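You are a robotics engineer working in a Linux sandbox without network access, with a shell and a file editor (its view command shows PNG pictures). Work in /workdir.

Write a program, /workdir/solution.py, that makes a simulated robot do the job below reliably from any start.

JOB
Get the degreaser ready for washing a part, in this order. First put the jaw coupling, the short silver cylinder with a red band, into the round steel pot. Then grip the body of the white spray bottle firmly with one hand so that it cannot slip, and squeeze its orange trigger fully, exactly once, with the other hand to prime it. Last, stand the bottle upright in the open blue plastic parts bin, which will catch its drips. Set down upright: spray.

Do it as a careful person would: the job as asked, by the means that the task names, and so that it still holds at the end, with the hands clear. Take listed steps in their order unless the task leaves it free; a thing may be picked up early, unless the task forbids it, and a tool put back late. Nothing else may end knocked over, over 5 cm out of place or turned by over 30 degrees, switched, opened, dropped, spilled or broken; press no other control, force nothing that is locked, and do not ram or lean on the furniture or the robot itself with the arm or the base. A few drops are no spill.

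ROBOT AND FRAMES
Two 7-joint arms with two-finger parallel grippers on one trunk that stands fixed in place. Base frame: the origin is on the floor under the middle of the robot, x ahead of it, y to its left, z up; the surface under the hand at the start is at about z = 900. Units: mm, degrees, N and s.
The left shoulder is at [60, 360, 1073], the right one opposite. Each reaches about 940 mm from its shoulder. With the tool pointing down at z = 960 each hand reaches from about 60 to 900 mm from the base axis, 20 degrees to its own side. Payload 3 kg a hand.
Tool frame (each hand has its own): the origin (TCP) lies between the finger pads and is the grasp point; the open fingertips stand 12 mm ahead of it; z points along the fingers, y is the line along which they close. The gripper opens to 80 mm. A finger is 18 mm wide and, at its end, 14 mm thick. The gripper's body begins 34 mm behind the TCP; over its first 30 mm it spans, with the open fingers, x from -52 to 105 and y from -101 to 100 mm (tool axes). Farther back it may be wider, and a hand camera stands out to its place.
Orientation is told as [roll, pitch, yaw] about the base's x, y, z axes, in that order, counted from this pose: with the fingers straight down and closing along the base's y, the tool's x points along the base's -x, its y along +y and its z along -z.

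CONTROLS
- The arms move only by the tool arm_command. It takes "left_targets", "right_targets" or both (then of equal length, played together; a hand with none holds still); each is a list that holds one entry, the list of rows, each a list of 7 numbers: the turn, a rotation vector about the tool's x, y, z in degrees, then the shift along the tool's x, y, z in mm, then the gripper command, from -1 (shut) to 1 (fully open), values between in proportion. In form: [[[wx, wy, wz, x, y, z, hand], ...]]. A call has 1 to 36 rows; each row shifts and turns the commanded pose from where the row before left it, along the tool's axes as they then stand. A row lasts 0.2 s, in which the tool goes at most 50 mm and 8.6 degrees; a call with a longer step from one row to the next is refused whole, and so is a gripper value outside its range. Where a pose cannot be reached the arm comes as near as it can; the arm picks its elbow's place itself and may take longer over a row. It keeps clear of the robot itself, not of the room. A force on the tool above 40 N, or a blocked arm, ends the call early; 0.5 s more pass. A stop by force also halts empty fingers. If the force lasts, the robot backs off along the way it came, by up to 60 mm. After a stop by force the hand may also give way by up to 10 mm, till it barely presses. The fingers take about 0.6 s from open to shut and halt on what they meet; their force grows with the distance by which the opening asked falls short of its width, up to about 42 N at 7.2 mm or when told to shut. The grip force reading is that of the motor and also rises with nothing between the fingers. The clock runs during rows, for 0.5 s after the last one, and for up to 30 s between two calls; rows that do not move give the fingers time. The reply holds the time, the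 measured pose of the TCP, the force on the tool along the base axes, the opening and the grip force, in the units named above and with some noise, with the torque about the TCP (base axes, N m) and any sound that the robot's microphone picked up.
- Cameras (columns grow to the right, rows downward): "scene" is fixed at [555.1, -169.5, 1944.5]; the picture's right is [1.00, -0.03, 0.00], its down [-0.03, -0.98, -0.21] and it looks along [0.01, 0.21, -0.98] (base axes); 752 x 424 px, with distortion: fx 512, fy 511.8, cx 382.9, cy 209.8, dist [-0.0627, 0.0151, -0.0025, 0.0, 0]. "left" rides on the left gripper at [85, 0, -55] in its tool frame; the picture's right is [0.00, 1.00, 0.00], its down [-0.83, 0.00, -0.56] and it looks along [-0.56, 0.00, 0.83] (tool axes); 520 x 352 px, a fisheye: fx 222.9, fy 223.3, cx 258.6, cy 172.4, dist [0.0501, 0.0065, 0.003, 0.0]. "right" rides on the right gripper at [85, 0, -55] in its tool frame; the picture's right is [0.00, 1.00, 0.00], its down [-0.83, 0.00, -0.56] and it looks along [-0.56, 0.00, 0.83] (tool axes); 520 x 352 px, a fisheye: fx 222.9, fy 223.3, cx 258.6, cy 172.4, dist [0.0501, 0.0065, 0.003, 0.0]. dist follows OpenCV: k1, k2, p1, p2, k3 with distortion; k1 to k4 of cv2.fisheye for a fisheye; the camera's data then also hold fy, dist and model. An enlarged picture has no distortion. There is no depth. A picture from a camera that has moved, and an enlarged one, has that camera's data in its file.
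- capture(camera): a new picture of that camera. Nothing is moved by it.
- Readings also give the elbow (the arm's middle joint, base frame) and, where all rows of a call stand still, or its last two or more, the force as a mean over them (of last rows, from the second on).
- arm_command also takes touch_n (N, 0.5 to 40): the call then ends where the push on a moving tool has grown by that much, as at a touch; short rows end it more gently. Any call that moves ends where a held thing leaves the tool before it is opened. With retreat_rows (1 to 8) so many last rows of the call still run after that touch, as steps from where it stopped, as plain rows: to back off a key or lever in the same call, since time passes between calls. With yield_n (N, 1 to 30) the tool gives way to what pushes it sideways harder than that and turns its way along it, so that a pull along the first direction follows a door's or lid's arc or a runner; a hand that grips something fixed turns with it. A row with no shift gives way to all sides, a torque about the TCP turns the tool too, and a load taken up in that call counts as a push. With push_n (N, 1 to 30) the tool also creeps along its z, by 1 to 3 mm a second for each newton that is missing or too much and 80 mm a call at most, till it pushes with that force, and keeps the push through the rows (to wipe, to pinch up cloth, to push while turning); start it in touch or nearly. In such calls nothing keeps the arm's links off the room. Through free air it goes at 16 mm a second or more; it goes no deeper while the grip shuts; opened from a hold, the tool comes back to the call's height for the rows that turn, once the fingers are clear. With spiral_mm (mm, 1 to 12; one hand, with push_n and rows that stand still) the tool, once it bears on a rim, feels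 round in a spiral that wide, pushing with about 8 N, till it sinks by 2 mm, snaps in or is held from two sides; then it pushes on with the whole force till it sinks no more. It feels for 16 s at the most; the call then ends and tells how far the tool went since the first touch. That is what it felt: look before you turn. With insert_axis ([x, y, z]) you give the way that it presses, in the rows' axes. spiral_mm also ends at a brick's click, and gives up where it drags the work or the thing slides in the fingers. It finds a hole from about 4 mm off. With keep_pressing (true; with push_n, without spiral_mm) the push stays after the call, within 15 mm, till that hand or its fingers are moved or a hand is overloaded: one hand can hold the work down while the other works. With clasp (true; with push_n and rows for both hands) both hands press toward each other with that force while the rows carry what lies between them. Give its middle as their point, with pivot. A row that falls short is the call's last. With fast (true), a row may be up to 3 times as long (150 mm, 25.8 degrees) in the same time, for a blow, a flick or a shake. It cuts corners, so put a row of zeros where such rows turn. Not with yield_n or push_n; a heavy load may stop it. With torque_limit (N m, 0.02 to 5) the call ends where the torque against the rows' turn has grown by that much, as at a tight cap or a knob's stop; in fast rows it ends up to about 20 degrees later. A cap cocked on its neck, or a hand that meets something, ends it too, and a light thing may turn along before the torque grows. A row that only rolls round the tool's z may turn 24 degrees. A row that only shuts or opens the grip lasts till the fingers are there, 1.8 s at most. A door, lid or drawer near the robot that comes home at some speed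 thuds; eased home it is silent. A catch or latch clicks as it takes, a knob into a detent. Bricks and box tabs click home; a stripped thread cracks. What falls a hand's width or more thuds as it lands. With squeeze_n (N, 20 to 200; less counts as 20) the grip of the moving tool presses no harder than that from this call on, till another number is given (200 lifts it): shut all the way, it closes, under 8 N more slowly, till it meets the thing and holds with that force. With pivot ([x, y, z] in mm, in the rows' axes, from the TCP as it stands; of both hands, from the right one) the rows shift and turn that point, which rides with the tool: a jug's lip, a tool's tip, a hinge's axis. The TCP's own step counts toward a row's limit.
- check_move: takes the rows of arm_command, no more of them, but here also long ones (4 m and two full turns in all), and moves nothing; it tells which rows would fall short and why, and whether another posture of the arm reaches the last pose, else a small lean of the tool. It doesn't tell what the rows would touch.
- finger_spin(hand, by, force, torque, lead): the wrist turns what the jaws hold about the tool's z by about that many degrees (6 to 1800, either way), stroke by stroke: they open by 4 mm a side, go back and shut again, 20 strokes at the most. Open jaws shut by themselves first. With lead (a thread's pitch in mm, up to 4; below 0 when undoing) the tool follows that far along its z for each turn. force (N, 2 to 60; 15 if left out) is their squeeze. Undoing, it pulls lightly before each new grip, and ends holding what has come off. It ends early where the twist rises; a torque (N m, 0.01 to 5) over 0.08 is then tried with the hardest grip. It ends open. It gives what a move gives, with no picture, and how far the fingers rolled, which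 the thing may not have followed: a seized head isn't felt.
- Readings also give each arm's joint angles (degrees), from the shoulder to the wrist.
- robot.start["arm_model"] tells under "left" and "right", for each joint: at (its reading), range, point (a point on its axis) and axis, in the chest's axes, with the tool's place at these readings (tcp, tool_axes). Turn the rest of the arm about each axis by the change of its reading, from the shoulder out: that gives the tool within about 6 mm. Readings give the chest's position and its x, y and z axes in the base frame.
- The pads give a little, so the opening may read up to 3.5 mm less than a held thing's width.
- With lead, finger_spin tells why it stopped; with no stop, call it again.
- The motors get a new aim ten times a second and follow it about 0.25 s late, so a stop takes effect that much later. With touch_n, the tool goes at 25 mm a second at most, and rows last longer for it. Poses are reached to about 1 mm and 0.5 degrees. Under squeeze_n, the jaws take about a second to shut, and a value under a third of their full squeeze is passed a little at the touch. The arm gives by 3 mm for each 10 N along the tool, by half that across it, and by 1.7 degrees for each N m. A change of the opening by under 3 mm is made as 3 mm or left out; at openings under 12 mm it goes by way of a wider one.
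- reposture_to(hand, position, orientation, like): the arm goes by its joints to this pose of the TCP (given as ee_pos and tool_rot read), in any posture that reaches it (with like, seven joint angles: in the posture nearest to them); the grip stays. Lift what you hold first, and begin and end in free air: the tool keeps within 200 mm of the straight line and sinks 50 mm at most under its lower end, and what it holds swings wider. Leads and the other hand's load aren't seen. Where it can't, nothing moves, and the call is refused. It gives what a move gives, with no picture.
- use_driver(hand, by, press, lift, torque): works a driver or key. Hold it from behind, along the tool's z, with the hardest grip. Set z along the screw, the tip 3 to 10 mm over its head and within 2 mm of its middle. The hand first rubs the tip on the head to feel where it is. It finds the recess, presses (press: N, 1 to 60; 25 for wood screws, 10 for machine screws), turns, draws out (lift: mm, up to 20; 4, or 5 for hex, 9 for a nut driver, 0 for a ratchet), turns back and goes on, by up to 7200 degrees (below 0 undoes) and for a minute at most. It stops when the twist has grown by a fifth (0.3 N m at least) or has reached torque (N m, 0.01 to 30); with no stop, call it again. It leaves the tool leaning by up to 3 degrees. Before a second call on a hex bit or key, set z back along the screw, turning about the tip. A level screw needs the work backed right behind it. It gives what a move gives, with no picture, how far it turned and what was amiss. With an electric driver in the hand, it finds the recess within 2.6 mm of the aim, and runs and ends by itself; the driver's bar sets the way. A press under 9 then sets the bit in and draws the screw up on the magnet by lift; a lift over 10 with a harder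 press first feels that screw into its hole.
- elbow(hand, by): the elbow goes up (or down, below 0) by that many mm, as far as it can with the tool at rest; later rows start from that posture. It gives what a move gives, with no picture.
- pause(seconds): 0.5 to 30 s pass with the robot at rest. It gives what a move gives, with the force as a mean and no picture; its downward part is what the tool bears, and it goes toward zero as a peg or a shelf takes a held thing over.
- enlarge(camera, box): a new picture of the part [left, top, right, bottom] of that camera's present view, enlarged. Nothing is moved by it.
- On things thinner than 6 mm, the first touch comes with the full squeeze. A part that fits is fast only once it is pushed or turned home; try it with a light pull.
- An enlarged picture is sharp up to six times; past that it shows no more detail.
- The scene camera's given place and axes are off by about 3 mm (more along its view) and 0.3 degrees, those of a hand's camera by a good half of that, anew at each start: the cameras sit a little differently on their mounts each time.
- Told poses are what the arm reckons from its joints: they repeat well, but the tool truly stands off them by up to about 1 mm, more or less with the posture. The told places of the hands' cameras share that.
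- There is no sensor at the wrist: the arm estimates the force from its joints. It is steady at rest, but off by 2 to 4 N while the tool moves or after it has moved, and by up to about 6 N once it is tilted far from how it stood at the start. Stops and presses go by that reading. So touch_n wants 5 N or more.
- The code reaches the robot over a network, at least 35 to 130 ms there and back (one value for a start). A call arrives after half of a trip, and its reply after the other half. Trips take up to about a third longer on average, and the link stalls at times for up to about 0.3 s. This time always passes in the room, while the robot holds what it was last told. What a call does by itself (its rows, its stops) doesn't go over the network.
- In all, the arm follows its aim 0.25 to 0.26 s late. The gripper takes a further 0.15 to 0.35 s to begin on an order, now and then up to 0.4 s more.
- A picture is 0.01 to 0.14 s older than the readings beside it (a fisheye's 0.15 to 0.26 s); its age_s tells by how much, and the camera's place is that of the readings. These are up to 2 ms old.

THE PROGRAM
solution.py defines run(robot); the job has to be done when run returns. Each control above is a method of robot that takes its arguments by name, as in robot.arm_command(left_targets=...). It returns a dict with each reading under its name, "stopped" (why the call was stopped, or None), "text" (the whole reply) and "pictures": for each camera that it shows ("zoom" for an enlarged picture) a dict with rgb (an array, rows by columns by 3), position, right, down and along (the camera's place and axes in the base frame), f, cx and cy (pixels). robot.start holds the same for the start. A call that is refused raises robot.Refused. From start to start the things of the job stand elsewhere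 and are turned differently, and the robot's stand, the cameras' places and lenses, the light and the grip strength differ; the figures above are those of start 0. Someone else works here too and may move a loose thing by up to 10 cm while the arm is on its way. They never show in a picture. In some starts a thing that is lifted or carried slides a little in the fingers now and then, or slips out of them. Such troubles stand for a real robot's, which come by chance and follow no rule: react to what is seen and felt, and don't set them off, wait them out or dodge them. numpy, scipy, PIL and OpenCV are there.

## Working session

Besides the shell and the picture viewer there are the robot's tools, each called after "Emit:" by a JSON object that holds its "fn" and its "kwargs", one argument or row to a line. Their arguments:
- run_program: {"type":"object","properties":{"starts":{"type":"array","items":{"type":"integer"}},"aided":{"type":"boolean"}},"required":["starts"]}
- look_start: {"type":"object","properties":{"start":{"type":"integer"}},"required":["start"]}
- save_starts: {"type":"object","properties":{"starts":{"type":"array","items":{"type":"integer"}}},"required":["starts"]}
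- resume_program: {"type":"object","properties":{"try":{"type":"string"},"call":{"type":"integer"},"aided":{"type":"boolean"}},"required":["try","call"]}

Start 0 reads:
time_s: 0.0
left_ee_pos: [635.8, 279.4, 1193.9]
left_tool_rot: [0.0, 0.0, 0.0]
left_force: [0.0, 0.0, 0.0]
left_wrist_torque: [0.0, 0.0, 0.0]
left_grip_width: 80.1
left_grasp_force: 0.0
left_joint angles: [4.0, 3.4, 4.1, 96.3, -0.2, 80.3, 8.1]
left_elbow: [160.1, 347.1, 1384.0]
right_ee_pos: [559.6, -218.4, 1247.4]
right_tool_rot: [0.0, 0.0, 0.0]
right_force: [0.0, 0.0, 0.0]
right_wrist_torque: [0.0, 0.0, 0.0]
right_grip_width: 80.1
right_grasp_force: 0.1
right_joint angles: [9.7, -7.2, 5.7, 100.8, 0.7, 86.3, 15.3]
right_elbow: [100.0, -345.1, 1397.0]
chest position: [-0.0, -0.1, 1073.0]
chest axes: [[1.0, -0.0002, 0.0], [0.0002, 1.0, 0.0], [0.0, 0.0, 1.0]]
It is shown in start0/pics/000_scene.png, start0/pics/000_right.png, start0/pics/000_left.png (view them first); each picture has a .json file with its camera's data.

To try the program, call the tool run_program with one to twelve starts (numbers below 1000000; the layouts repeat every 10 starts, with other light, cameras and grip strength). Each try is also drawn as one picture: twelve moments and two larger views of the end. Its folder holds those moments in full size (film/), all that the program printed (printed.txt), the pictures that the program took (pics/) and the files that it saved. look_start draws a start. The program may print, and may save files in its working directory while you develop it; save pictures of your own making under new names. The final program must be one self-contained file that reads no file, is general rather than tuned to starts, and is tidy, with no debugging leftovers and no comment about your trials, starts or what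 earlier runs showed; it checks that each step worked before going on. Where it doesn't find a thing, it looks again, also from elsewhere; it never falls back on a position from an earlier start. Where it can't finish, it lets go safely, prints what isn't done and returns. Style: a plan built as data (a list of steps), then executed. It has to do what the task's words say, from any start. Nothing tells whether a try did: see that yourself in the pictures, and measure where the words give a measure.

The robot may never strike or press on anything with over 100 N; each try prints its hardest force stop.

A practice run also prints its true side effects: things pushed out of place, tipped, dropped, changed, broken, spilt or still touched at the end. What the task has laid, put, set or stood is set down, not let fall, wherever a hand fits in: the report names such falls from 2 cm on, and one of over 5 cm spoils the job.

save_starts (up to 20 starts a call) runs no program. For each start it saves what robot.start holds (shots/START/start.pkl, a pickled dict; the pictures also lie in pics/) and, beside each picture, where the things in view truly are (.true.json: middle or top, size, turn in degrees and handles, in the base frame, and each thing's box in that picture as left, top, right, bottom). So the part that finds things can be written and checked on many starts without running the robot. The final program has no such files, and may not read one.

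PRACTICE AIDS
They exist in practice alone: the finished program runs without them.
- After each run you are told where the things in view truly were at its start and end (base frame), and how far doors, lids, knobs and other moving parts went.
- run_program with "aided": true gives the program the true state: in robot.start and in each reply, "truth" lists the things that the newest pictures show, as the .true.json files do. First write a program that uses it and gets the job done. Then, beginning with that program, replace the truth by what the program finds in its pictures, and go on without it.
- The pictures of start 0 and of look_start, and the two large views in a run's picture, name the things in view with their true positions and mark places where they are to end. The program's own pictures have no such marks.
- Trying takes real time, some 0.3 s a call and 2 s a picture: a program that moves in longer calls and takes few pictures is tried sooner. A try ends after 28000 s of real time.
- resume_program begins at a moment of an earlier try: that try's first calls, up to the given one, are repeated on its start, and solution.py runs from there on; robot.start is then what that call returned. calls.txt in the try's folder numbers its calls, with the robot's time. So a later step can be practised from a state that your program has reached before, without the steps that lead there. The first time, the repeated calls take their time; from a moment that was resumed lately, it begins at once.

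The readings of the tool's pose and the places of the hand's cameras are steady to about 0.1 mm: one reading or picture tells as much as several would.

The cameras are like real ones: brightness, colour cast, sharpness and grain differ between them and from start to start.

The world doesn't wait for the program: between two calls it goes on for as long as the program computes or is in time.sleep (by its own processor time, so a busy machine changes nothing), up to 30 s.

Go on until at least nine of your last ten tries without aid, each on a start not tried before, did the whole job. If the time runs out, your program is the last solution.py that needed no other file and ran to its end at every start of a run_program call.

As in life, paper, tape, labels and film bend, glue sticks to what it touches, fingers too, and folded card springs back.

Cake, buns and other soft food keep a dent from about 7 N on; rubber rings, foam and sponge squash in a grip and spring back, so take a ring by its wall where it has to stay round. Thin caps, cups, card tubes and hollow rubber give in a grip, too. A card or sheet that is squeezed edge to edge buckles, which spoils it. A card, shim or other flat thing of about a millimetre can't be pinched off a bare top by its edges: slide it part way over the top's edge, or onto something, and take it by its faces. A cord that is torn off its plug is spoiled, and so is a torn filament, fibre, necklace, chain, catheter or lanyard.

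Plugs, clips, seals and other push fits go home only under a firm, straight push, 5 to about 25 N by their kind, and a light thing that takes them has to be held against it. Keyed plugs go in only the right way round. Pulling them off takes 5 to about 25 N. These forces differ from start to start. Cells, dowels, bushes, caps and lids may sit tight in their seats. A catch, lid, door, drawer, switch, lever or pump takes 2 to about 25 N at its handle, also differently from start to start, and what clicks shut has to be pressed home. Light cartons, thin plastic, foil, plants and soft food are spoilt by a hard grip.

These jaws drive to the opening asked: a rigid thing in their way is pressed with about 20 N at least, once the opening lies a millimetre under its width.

```bash
cd /workdir; ls -laR . | head -50; cat start0/pics/*.json
```

```text
.:
total 16
drwxr-xr-x  4 agent agent 4096 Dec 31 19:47 .
drwxr-xr-x 22 root  root  4096 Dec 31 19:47 ..
drwxr-xr-x  2 agent agent 4096 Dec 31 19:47 pics
drwxr-xr-x  3 agent agent 4096 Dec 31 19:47 start0

./pics:
total 8
drwxr-xr-x 2 agent agent 4096 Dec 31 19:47 .
drwxr-xr-x 4 agent agent 4096 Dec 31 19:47 ..

./start0:
total 12
drwxr-xr-x 3 agent agent 4096 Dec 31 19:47 .
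drwxr-xr-x 4 agent agent 4096 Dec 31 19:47 ..
drwxr-xr-x 2 agent agent 4096 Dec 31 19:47 pics

./start0/pics:
total 924
drwxr-xr-x 2 agent agent   4096 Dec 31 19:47 .
drwxr-xr-x 3 agent agent   4096 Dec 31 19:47 ..
-rw-r--r-- 1 agent agent    254 Jan  1  1970 000_left.json
-rw-r--r-- 1 agent agent 248543 Jan  1  1970 000_left.png
-rw-r--r-- 1 agent agent    266 Jan  1  1970 000_right.json
-rw-r--r-- 1 agent agent 300749 Jan  1  1970 000_right.png
-rw-r--r-- 1 agent agent    272 Jan  1  1970 000_scene.json
-rw-r--r-- 1 agent agent 372493 Jan  1  1970 000_scene.png
{"position": [549.7, 279.2, 1248.8], "right": [0.0, 1.0, 0.0], "down": [0.8265, 0.0, 0.5629], "along": [0.5629, 0.0001, -0.8265], "f": 222.9, "cx": 258.6, "cy": 172.4, "fy": 223.3, "dist": [0.0501, 0.0065, 0.003, 0.0], "model": "fisheye", "age_s": 0.225}{"position": [474.7, -218.5, 1302.9], "right": [-0.0004, 1.0, 0.0008], "down": [0.8269, -0.0002, 0.5623], "along": [0.5623, 0.0009, -0.8269], "f": 222.9, "cx": 258.6, "cy": 172.4, "fy": 223.3, "dist": [0.0501, 0.0065, 0.003, 0.0], "model": "fisheye", "age_s": 0.188}{"position": [555.1, -169.5, 1944.5], "right": [0.9995, -0.0331, 0.0], "down": [-0.0324, -0.9767, -0.2124], "along": [0.007, 0.2122, -0.9772], "f": 512.0, "cx": 382.9, "cy": 209.8, "fy": 511.8, "dist": [-0.0627, 0.0151, -0.0025, 0.0, 0], "model": "radial", "age_s": 0.108}
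```

View /workdir/start0/pics/000_scene.png

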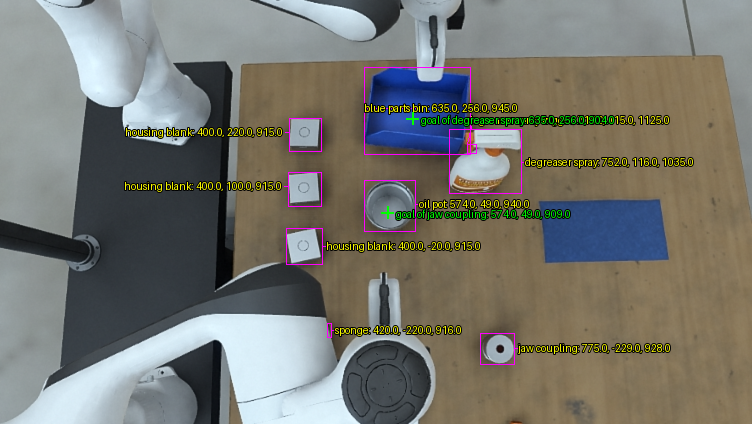

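View /workdir/start0/pics/000_left.png

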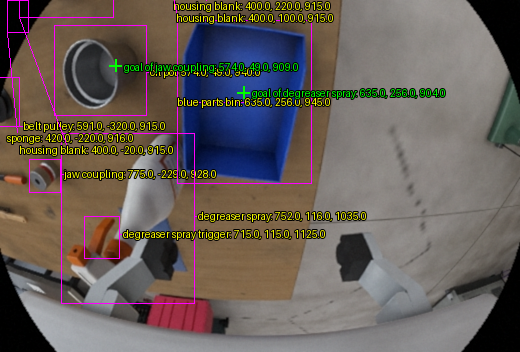

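View /workdir/start0/pics/000_right.png

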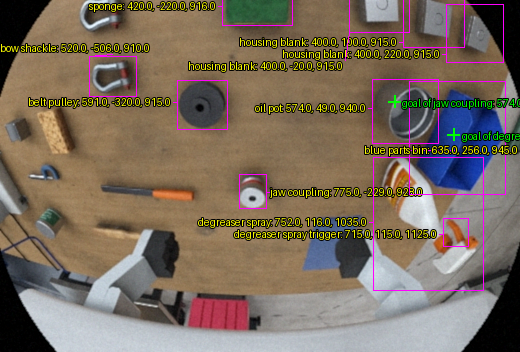

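Emit:
{"fn": "save_starts", "kwargs": {
  "starts": [0,1,2,3,4,5,6,7,8,9,10,11,12,13,14,15,16,17,18,19]
}}

```text
shots/0: start.pkl, pics/000_scene.true.json, pics/000_right.true.json, pics/000_left.true.json
shots/1: start.pkl, pics/000_scene.true.json, pics/000_right.true.json, pics/000_left.true.json
shots/2: start.pkl, pics/000_scene.true.json, pics/000_right.true.json, pics/000_left.true.json
shots/3: start.pkl, pics/000_scene.true.json, pics/000_right.true.json, pics/000_left.true.json
shots/4: start.pkl, pics/000_scene.true.json, pics/000_right.true.json, pics/000_left.true.json
shots/5: start.pkl, pics/000_scene.true.json, pics/000_right.true.json, pics/000_left.true.json
shots/6: start.pkl, pics/000_scene.true.json, pics/000_right.true.json, pics/000_left.true.json
shots/7: start.pkl, pics/000_scene.true.json, pics/000_right.true.json, pics/000_left.true.json
shots/8: start.pkl, pics/000_scene.true.json, pics/000_right.true.json, pics/000_left.true.json
shots/9: start.pkl, pics/000_scene.true.json, pics/000_right.true.json, pics/000_left.true.json
shots/10: start.pkl, pics/000_scene.true.json, pics/000_right.true.json, pics/000_left.true.json
shots/11: start.pkl, pics/000_scene.true.json, pics/000_right.true.json, pics/000_left.true.json
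shots/12: start.pkl, pics/000_scene.true.json, pics/000_right.true.json, pics/000_left.true.json
shots/13: start.pkl, pics/000_scene.true.json, pics/000_right.true.json, pics/000_left.true.json
shots/14: start.pkl, pics/000_scene.true.json, pics/000_right.true.json, pics/000_left.true.json
shots/15: start.pkl, pics/000_scene.true.json, pics/000_right.true.json, pics/000_left.true.json
shots/16: start.pkl, pics/000_scene.true.json, pics/000_right.true.json, pics/000_left.true.json
shots/17: start.pkl, pics/000_scene.true.json, pics/000_right.true.json, pics/000_left.true.json
shots/18: start.pkl, pics/000_scene.true.json, pics/000_right.true.json, pics/000_left.true.json
shots/19: start.pkl, pics/000_scene.true.json, pics/000_right.true.json, pics/000_left.true.json
```

```bash
cd /workdir; ls -R shots | head -40; nproc; free -g; python3 -c "import cv2, scipy, numpy; print(cv2.__version__, scipy.__version__, numpy.__version__)"; pip list 2>/dev/null
```

```text
shots:
0
1
10
11
12
13
14
15
16
17
18
19
2
3
4
5
6
7
8
9

shots/0:
pics
start.pkl

shots/0/pics:
000_left.json
000_left.png
000_left.true.json
000_right.json
000_right.png
000_right.true.json
000_scene.json
000_scene.png
000_scene.true.json

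shots/1:
pics
start.pkl
2
               total        used        free      shared  buff/cache   available
Mem:               3           0           3           0           0           3
Swap:              0           0           0
4.12.0 1.16.1 2.3.5
```

```bash
cd /workdir; cat shots/0/pics/000_scene.true.json; echo; cat shots/0/pics/000_right.true.json; echo; python3 -c "
import pickle
d=pickle.load(open('shots/0/start.pkl','rb'))
for k,v in d.items():
    if k=='pictures':
        for c,p in v.items(): print(c,{a:(b if a!='rgb' else b.shape) for a,b in p.items()})
    else: print(k,':',v)
"
```

```text
{"time_s": 0.0, "things": [{"name": "jaw coupling", "centre": [775.0, -229.0, 928.0], "size": [52.0, 52.0, 56.0], "yaw": 113.0, "tilt": 0, "foot_top_z": [900.0, 956.0], "box": [480, 333, 514, 364]}, {"name": "oil pot", "centre": [574.0, 49.0, 940.0], "size": [98.0, 93.0, 80.0], "yaw": -29.0, "tilt": 0, "foot_top_z": [900.0, 980.0], "box": [364, 180, 415, 231]}, {"name": "degreaser spray", "centre": [752.0, 116.0, 1035.0], "size": [111.0, 58.0, 270.0], "yaw": 1.0, "tilt": 0, "foot_top_z": [900.0, 1170.0], "box": [449, 129, 521, 193]}, {"name": "degreaser spray trigger", "centre": [715.0, 115.0, 1125.0], "handles": [[708.0, 115.0, 1120.0]], "moves": "turns", "axis": [0.02, -1.0, 0.0], "pivot": [719.0, 115.0, 1148.0], "now": -0.0, "shut_open": [0.0, 20.0], "box": [467, 144, 476, 153]}, {"name": "blue parts bin", "top": [635.0, 256.0, 904.0], "size": [120.0, 170.0], "yaw": -98.0}, {"name": "blue parts bin", "centre": [635.0, 256.0, 945.0], "size": [140.0, 200.0, 90.0], "yaw": -98.0, "tilt": 0, "foot_top_z": [900.0, 990.0], "box": [364, 67, 470, 154]}, {"name": "belt pulley", "centre": [591.0, -320.0, 915.0], "size": [84.0, 84.0, 30.0], "yaw": -93.0, "tilt": 0, "foot_top_z":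 [900.0, 930.0]}, {"name": "sponge", "centre": [420.0, -220.0, 916.0], "corners": [[450.0, -265.0, 903.0], [450.0, -175.0, 903.0], [390.0, -175.0, 903.0], [390.0, -265.0, 929.0]], "top_z": 932.0, "box": [327, 323, 331, 337]}, {"name": "housing blank", "centre": [400.0, 220.0, 915.0], "size": [60.0, 60.0, 30.0], "yaw": -93.0, "tilt": 0, "foot_top_z": [900.0, 930.0], "box": [289, 118, 321, 151]}, {"name": "housing blank", "centre": [400.0, 100.0, 915.0], "size": [60.0, 60.0, 30.0], "yaw": -86.0, "tilt": 0, "foot_top_z": [900.0, 930.0], "box": [288, 172, 321, 206]}, {"name": "housing blank", "centre": [400.0, -20.0, 915.0], "size": [60.0, 60.0, 30.0], "yaw": -79.0, "tilt": 0, "foot_top_z": [900.0, 930.0], "box": [286, 228, 322, 264]}, {"name": "bow shackle", "centre": [520.0, -506.0, 910.0], "size": [104.0, 77.0, 23.0], "yaw": -86.0, "tilt": 3, "foot_top_z": [895.0, 924.0]}]}
{"time_s": 0.0, "things": [{"name": "jaw coupling", "centre": [775.0, -229.0, 928.0], "size": [52.0, 52.0, 56.0], "yaw": 113.0, "tilt": 0, "foot_top_z": [900.0, 956.0], "box": [239, 174, 266, 208]}, {"name": "oil pot", "centre": [574.0, 49.0, 940.0], "size": [98.0, 93.0, 80.0], "yaw": -29.0, "tilt": 0, "foot_top_z": [900.0, 980.0], "box": [372, 79, 438, 143]}, {"name": "degreaser spray", "centre": [752.0, 116.0, 1035.0], "size": [111.0, 58.0, 270.0], "yaw": 1.0, "tilt": 0, "foot_top_z": [900.0, 1170.0], "box": [373, 157, 483, 290]}, {"name": "degreaser spray trigger", "centre": [715.0, 115.0, 1125.0], "handles": [[708.0, 115.0, 1120.0]], "moves": "turns", "axis": [0.02, -1.0, 0.0], "pivot": [719.0, 115.0, 1148.0], "now": -0.0, "shut_open": [0.0, 20.0], "box": [443, 218, 468, 246]}, {"name": "blue parts bin", "top": [635.0, 256.0, 904.0], "size": [120.0, 170.0], "yaw": -98.0}, {"name": "blue parts bin",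 "centre": [635.0, 256.0, 945.0], "size": [140.0, 200.0, 90.0], "yaw": -98.0, "tilt": 0, "foot_top_z": [900.0, 990.0], "box": [409, 81, 505, 194]}, {"name": "belt pulley", "centre": [591.0, -320.0, 915.0], "size": [84.0, 84.0, 30.0], "yaw": -93.0, "tilt": 0, "foot_top_z": [900.0, 930.0], "box": [177, 80, 227, 129]}, {"name": "sponge", "centre": [420.0, -220.0, 916.0], "corners": [[450.0, -265.0, 903.0], [450.0, -175.0, 903.0], [390.0, -175.0, 903.0], [390.0, -265.0, 929.0]], "top_z": 932.0, "box": [222, -18, 292, 25]}, {"name": "housing blank", "centre": [400.0, 220.0, 915.0], "size": [60.0, 60.0, 30.0], "yaw": -93.0, "tilt": 0, "foot_top_z": [900.0, 930.0], "box": [446, 4, 503, 62]}, {"name": "housing blank", "centre": [400.0, 100.0, 915.0], "size": [60.0, 60.0, 30.0], "yaw": -86.0, "tilt": 0, "foot_top_z": [900.0, 930.0], "box": [403, -10, 464, 47]}, {"name": "housing blank", "centre": [400.0, -20.0, 915.0], "size": [60.0, 60.0, 30.0], "yaw": -79.0, "tilt": 0, "foot_top_z": [900.0, 930.0], "box": [349, -25, 409, 32]}, {"name": "bow shackle", "centre": [520.0, -506.0, 910.0], "size": [104.0, 77.0, 23.0], "yaw": -86.0, "tilt": 3, "foot_top_z": [895.0, 924.0], "box": [89, 56, 136, 96]}]}
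stopped : None
text : time_s: 0.0
left_ee_pos: [635.8, 279.4, 1193.9]
left_tool_rot: [0.0, 0.0, 0.0]
left_force: [0.0, 0.0, 0.0]
left_wrist_torque: [0.0, 0.0, 0.0]
left_grip_width: 80.1
left_grasp_force: 0.0
left_joint angles: [4.0, 3.4, 4.1, 96.3, -0.2, 80.3, 8.1]
left_elbow: [160.1, 347.1, 1384.0]
right_ee_pos: [559.6, -218.4, 1247.4]
right_tool_rot: [0.0, 0.0, 0.0]
right_force: [0.0, 0.0, 0.0]
right_wrist_torque: [0.0, 0.0, 0.0]
right_grip_width: 80.1
right_grasp_force: 0.1
right_joint angles: [9.7, -7.2, 5.7, 100.8, 0.7, 86.3, 15.3]
right_elbow: [100.0, -345.1, 1397.0]
chest position: [-0.0, -0.1, 1073.0]
chest axes: [[1.0, -0.0002, 0.0], [0.0002, 1.0, 0.0], [0.0, 0.0, 1.0]]
time_s : 0.0
left_ee_pos : [635.8, 279.4, 1193.9]
left_tool_rot : [0.0, 0.0, 0.0]
left_force : [0.0, 0.0, 0.0]
left_wrist_torque : [0.0, 0.0, 0.0]
left_grip_width : 80.1
left_grasp_force : 0.0
left_joint angles : [4.0, 3.4, 4.1, 96.3, -0.2, 80.3, 8.1]
left_elbow : [160.1, 347.1, 1384.0]
right_ee_pos : [559.6, -218.4, 1247.4]
right_tool_rot : [0.0, 0.0, 0.0]
right_force : [0.0, 0.0, 0.0]
right_wrist_torque : [0.0, 0.0, 0.0]
right_grip_width : 80.1
right_grasp_force : 0.1
right_joint angles : [9.7, -7.2, 5.7, 100.8, 0.7, 86.3, 15.3]
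right_elbow : [100.0, -345.1, 1397.0]
chest position : [-0.0, -0.1, 1073.0]
chest axes : [[1.0, -0.0002, 0.0], [0.0002, 1.0, 0.0], [0.0, 0.0, 1.0]]
scene {'position': array([ 555.1, -169.5, 1944.5]), 'right': array([ 0.9995, -0.0331,  0.    ]), 'down': array([-0.0324, -0.9767, -0.2124]), 'along': array([ 0.007 ,  0.2122, -0.9772]), 'f': 512.0, 'cx': 382.9, 'cy': 209.8, 'fy': 511.8, 'dist': array([-0.0627,  0.0151, -0.0025,  0.    ,  0.    ]), 'model': 'radial', 'age_s': 0.108, 'rgb': (424, 752, 3)}
right {'position': array([ 474.7, -218.5, 1302.9]), 'right': array([-4.e-04,  1.e+00,  8.e-04]), 'down': array([ 8.269e-01, -2.000e-04,  5.623e-01]), 'along': array([ 0.5623,  0.0009, -0.8269]), 'f': 222.9, 'cx': 258.6, 'cy': 172.4, 'fy': 223.3, 'dist': array([0.0501, 0.0065, 0.003 , 0.    ]), 'model': 'fisheye', 'age_s': 0.188, 'rgb': (352, 520, 3)}
left {'position': array([ 549.7,  279.2, 1248.8]), 'right': array([0., 1., 0.]), 'down': array([0.8265, 0.    , 0.5629]), 'along': array([ 5.629e-01,  1.000e-04, -8.265e-01]), 'f': 222.9, 'cx': 258.6, 'cy': 172.4, 'fy': 223.3, 'dist': array([0.0501, 0.0065, 0.003 , 0.    ]), 'model': 'fisheye', 'age_s': 0.225, 'rgb': (352, 520, 3)}
arm_model : {'left': {'at': [4.02, 3.36, 4.06, 96.27, -0.23, 80.34, 8.08], 'range': [[-164.0, 164.0], [-99.0, 99.0], [-164.0, 164.0], [6.0, 174.0], [-164.0, 164.0], [-33.0, 179.0], [-209.0, 119.0]], 'point': [[60.0, 360.0, 0.0], [60.0, 360.0, 0.0], [78.5, 358.7, 315.5], [160.0, 347.1, 310.6], [548.5, 292.1, 327.8], [548.5, 292.1, 327.8], [635.7, 279.6, 220.8]], 'axis': [[0.0, 0.0, -1.0], [0.0702, 0.9975, 0.0], [-0.0585, 0.0041, -0.9983], [0.1405, 0.9901, -0.0042], [-0.9761, 0.1392, 0.1671], [0.1411, 0.99, -0.0002], [-0.0006, 0.0002, 1.0]], 'slides': [False, False, False, False, False, False, False], 'tcp':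 [635.8, 279.6, 120.8], 'tool_axes': [[-1.0, 0.0006, -0.0006], [0.0006, 1.0, -0.0002], [0.0006, -0.0002, -1.0]]}, 'right': {'at': [9.71, -7.15, 5.65, 100.82, 0.71, 86.29, 15.28], 'range': [[-164.0, 164.0], [-99.0, 99.0], [-164.0, 164.0], [6.0, 174.0], [-164.0, 164.0], [-33.0, 179.0], [-209.0, 119.0]], 'point': [[60.0, -360.0, 0.0], [60.0, -360.0, 0.0], [21.2, -366.6, 313.5], [100.1, -344.9, 323.8], [474.7, -241.5, 381.3], [474.7, -241.5, 381.3], [559.6, -218.3, 274.3]], 'axis': [[0.0, 0.0, 1.0], [-0.1687, 0.9857, 0.0], [-0.1228, -0.021, 0.9922], [-0.2643, 0.9644, -0.0123], [0.9626, 0.263, -0.0646], [-0.2635, 0.9647, 0.0002], [0.0, 0.0002, -1.0]], 'slides': [False, False, False, False, False, False, False], 'tcp': [559.6, -218.3, 174.3], 'tool_axes': [[-1.0, 0.0001, 0.0], [0.0001, 1.0, 0.0002], [0.0, 0.0002, -1.0]]}}
```

```bash
cd /workdir; python3 -c "
from PIL import Image
import numpy as np
for part in range(2):
    ims=[Image.open(f'shots/{i}/pics/000_scene.png').convert('RGB') for i in range(part*6,part*6+6)]
    W=Image.new('RGB',(752*2,424*3))
    for i,im in enumerate(ims): W.paste(im,((i%2)*752,(i//2)*424))
    W.save(f'/tmp/m{part}.png')
"
```

```text
(no output)
```

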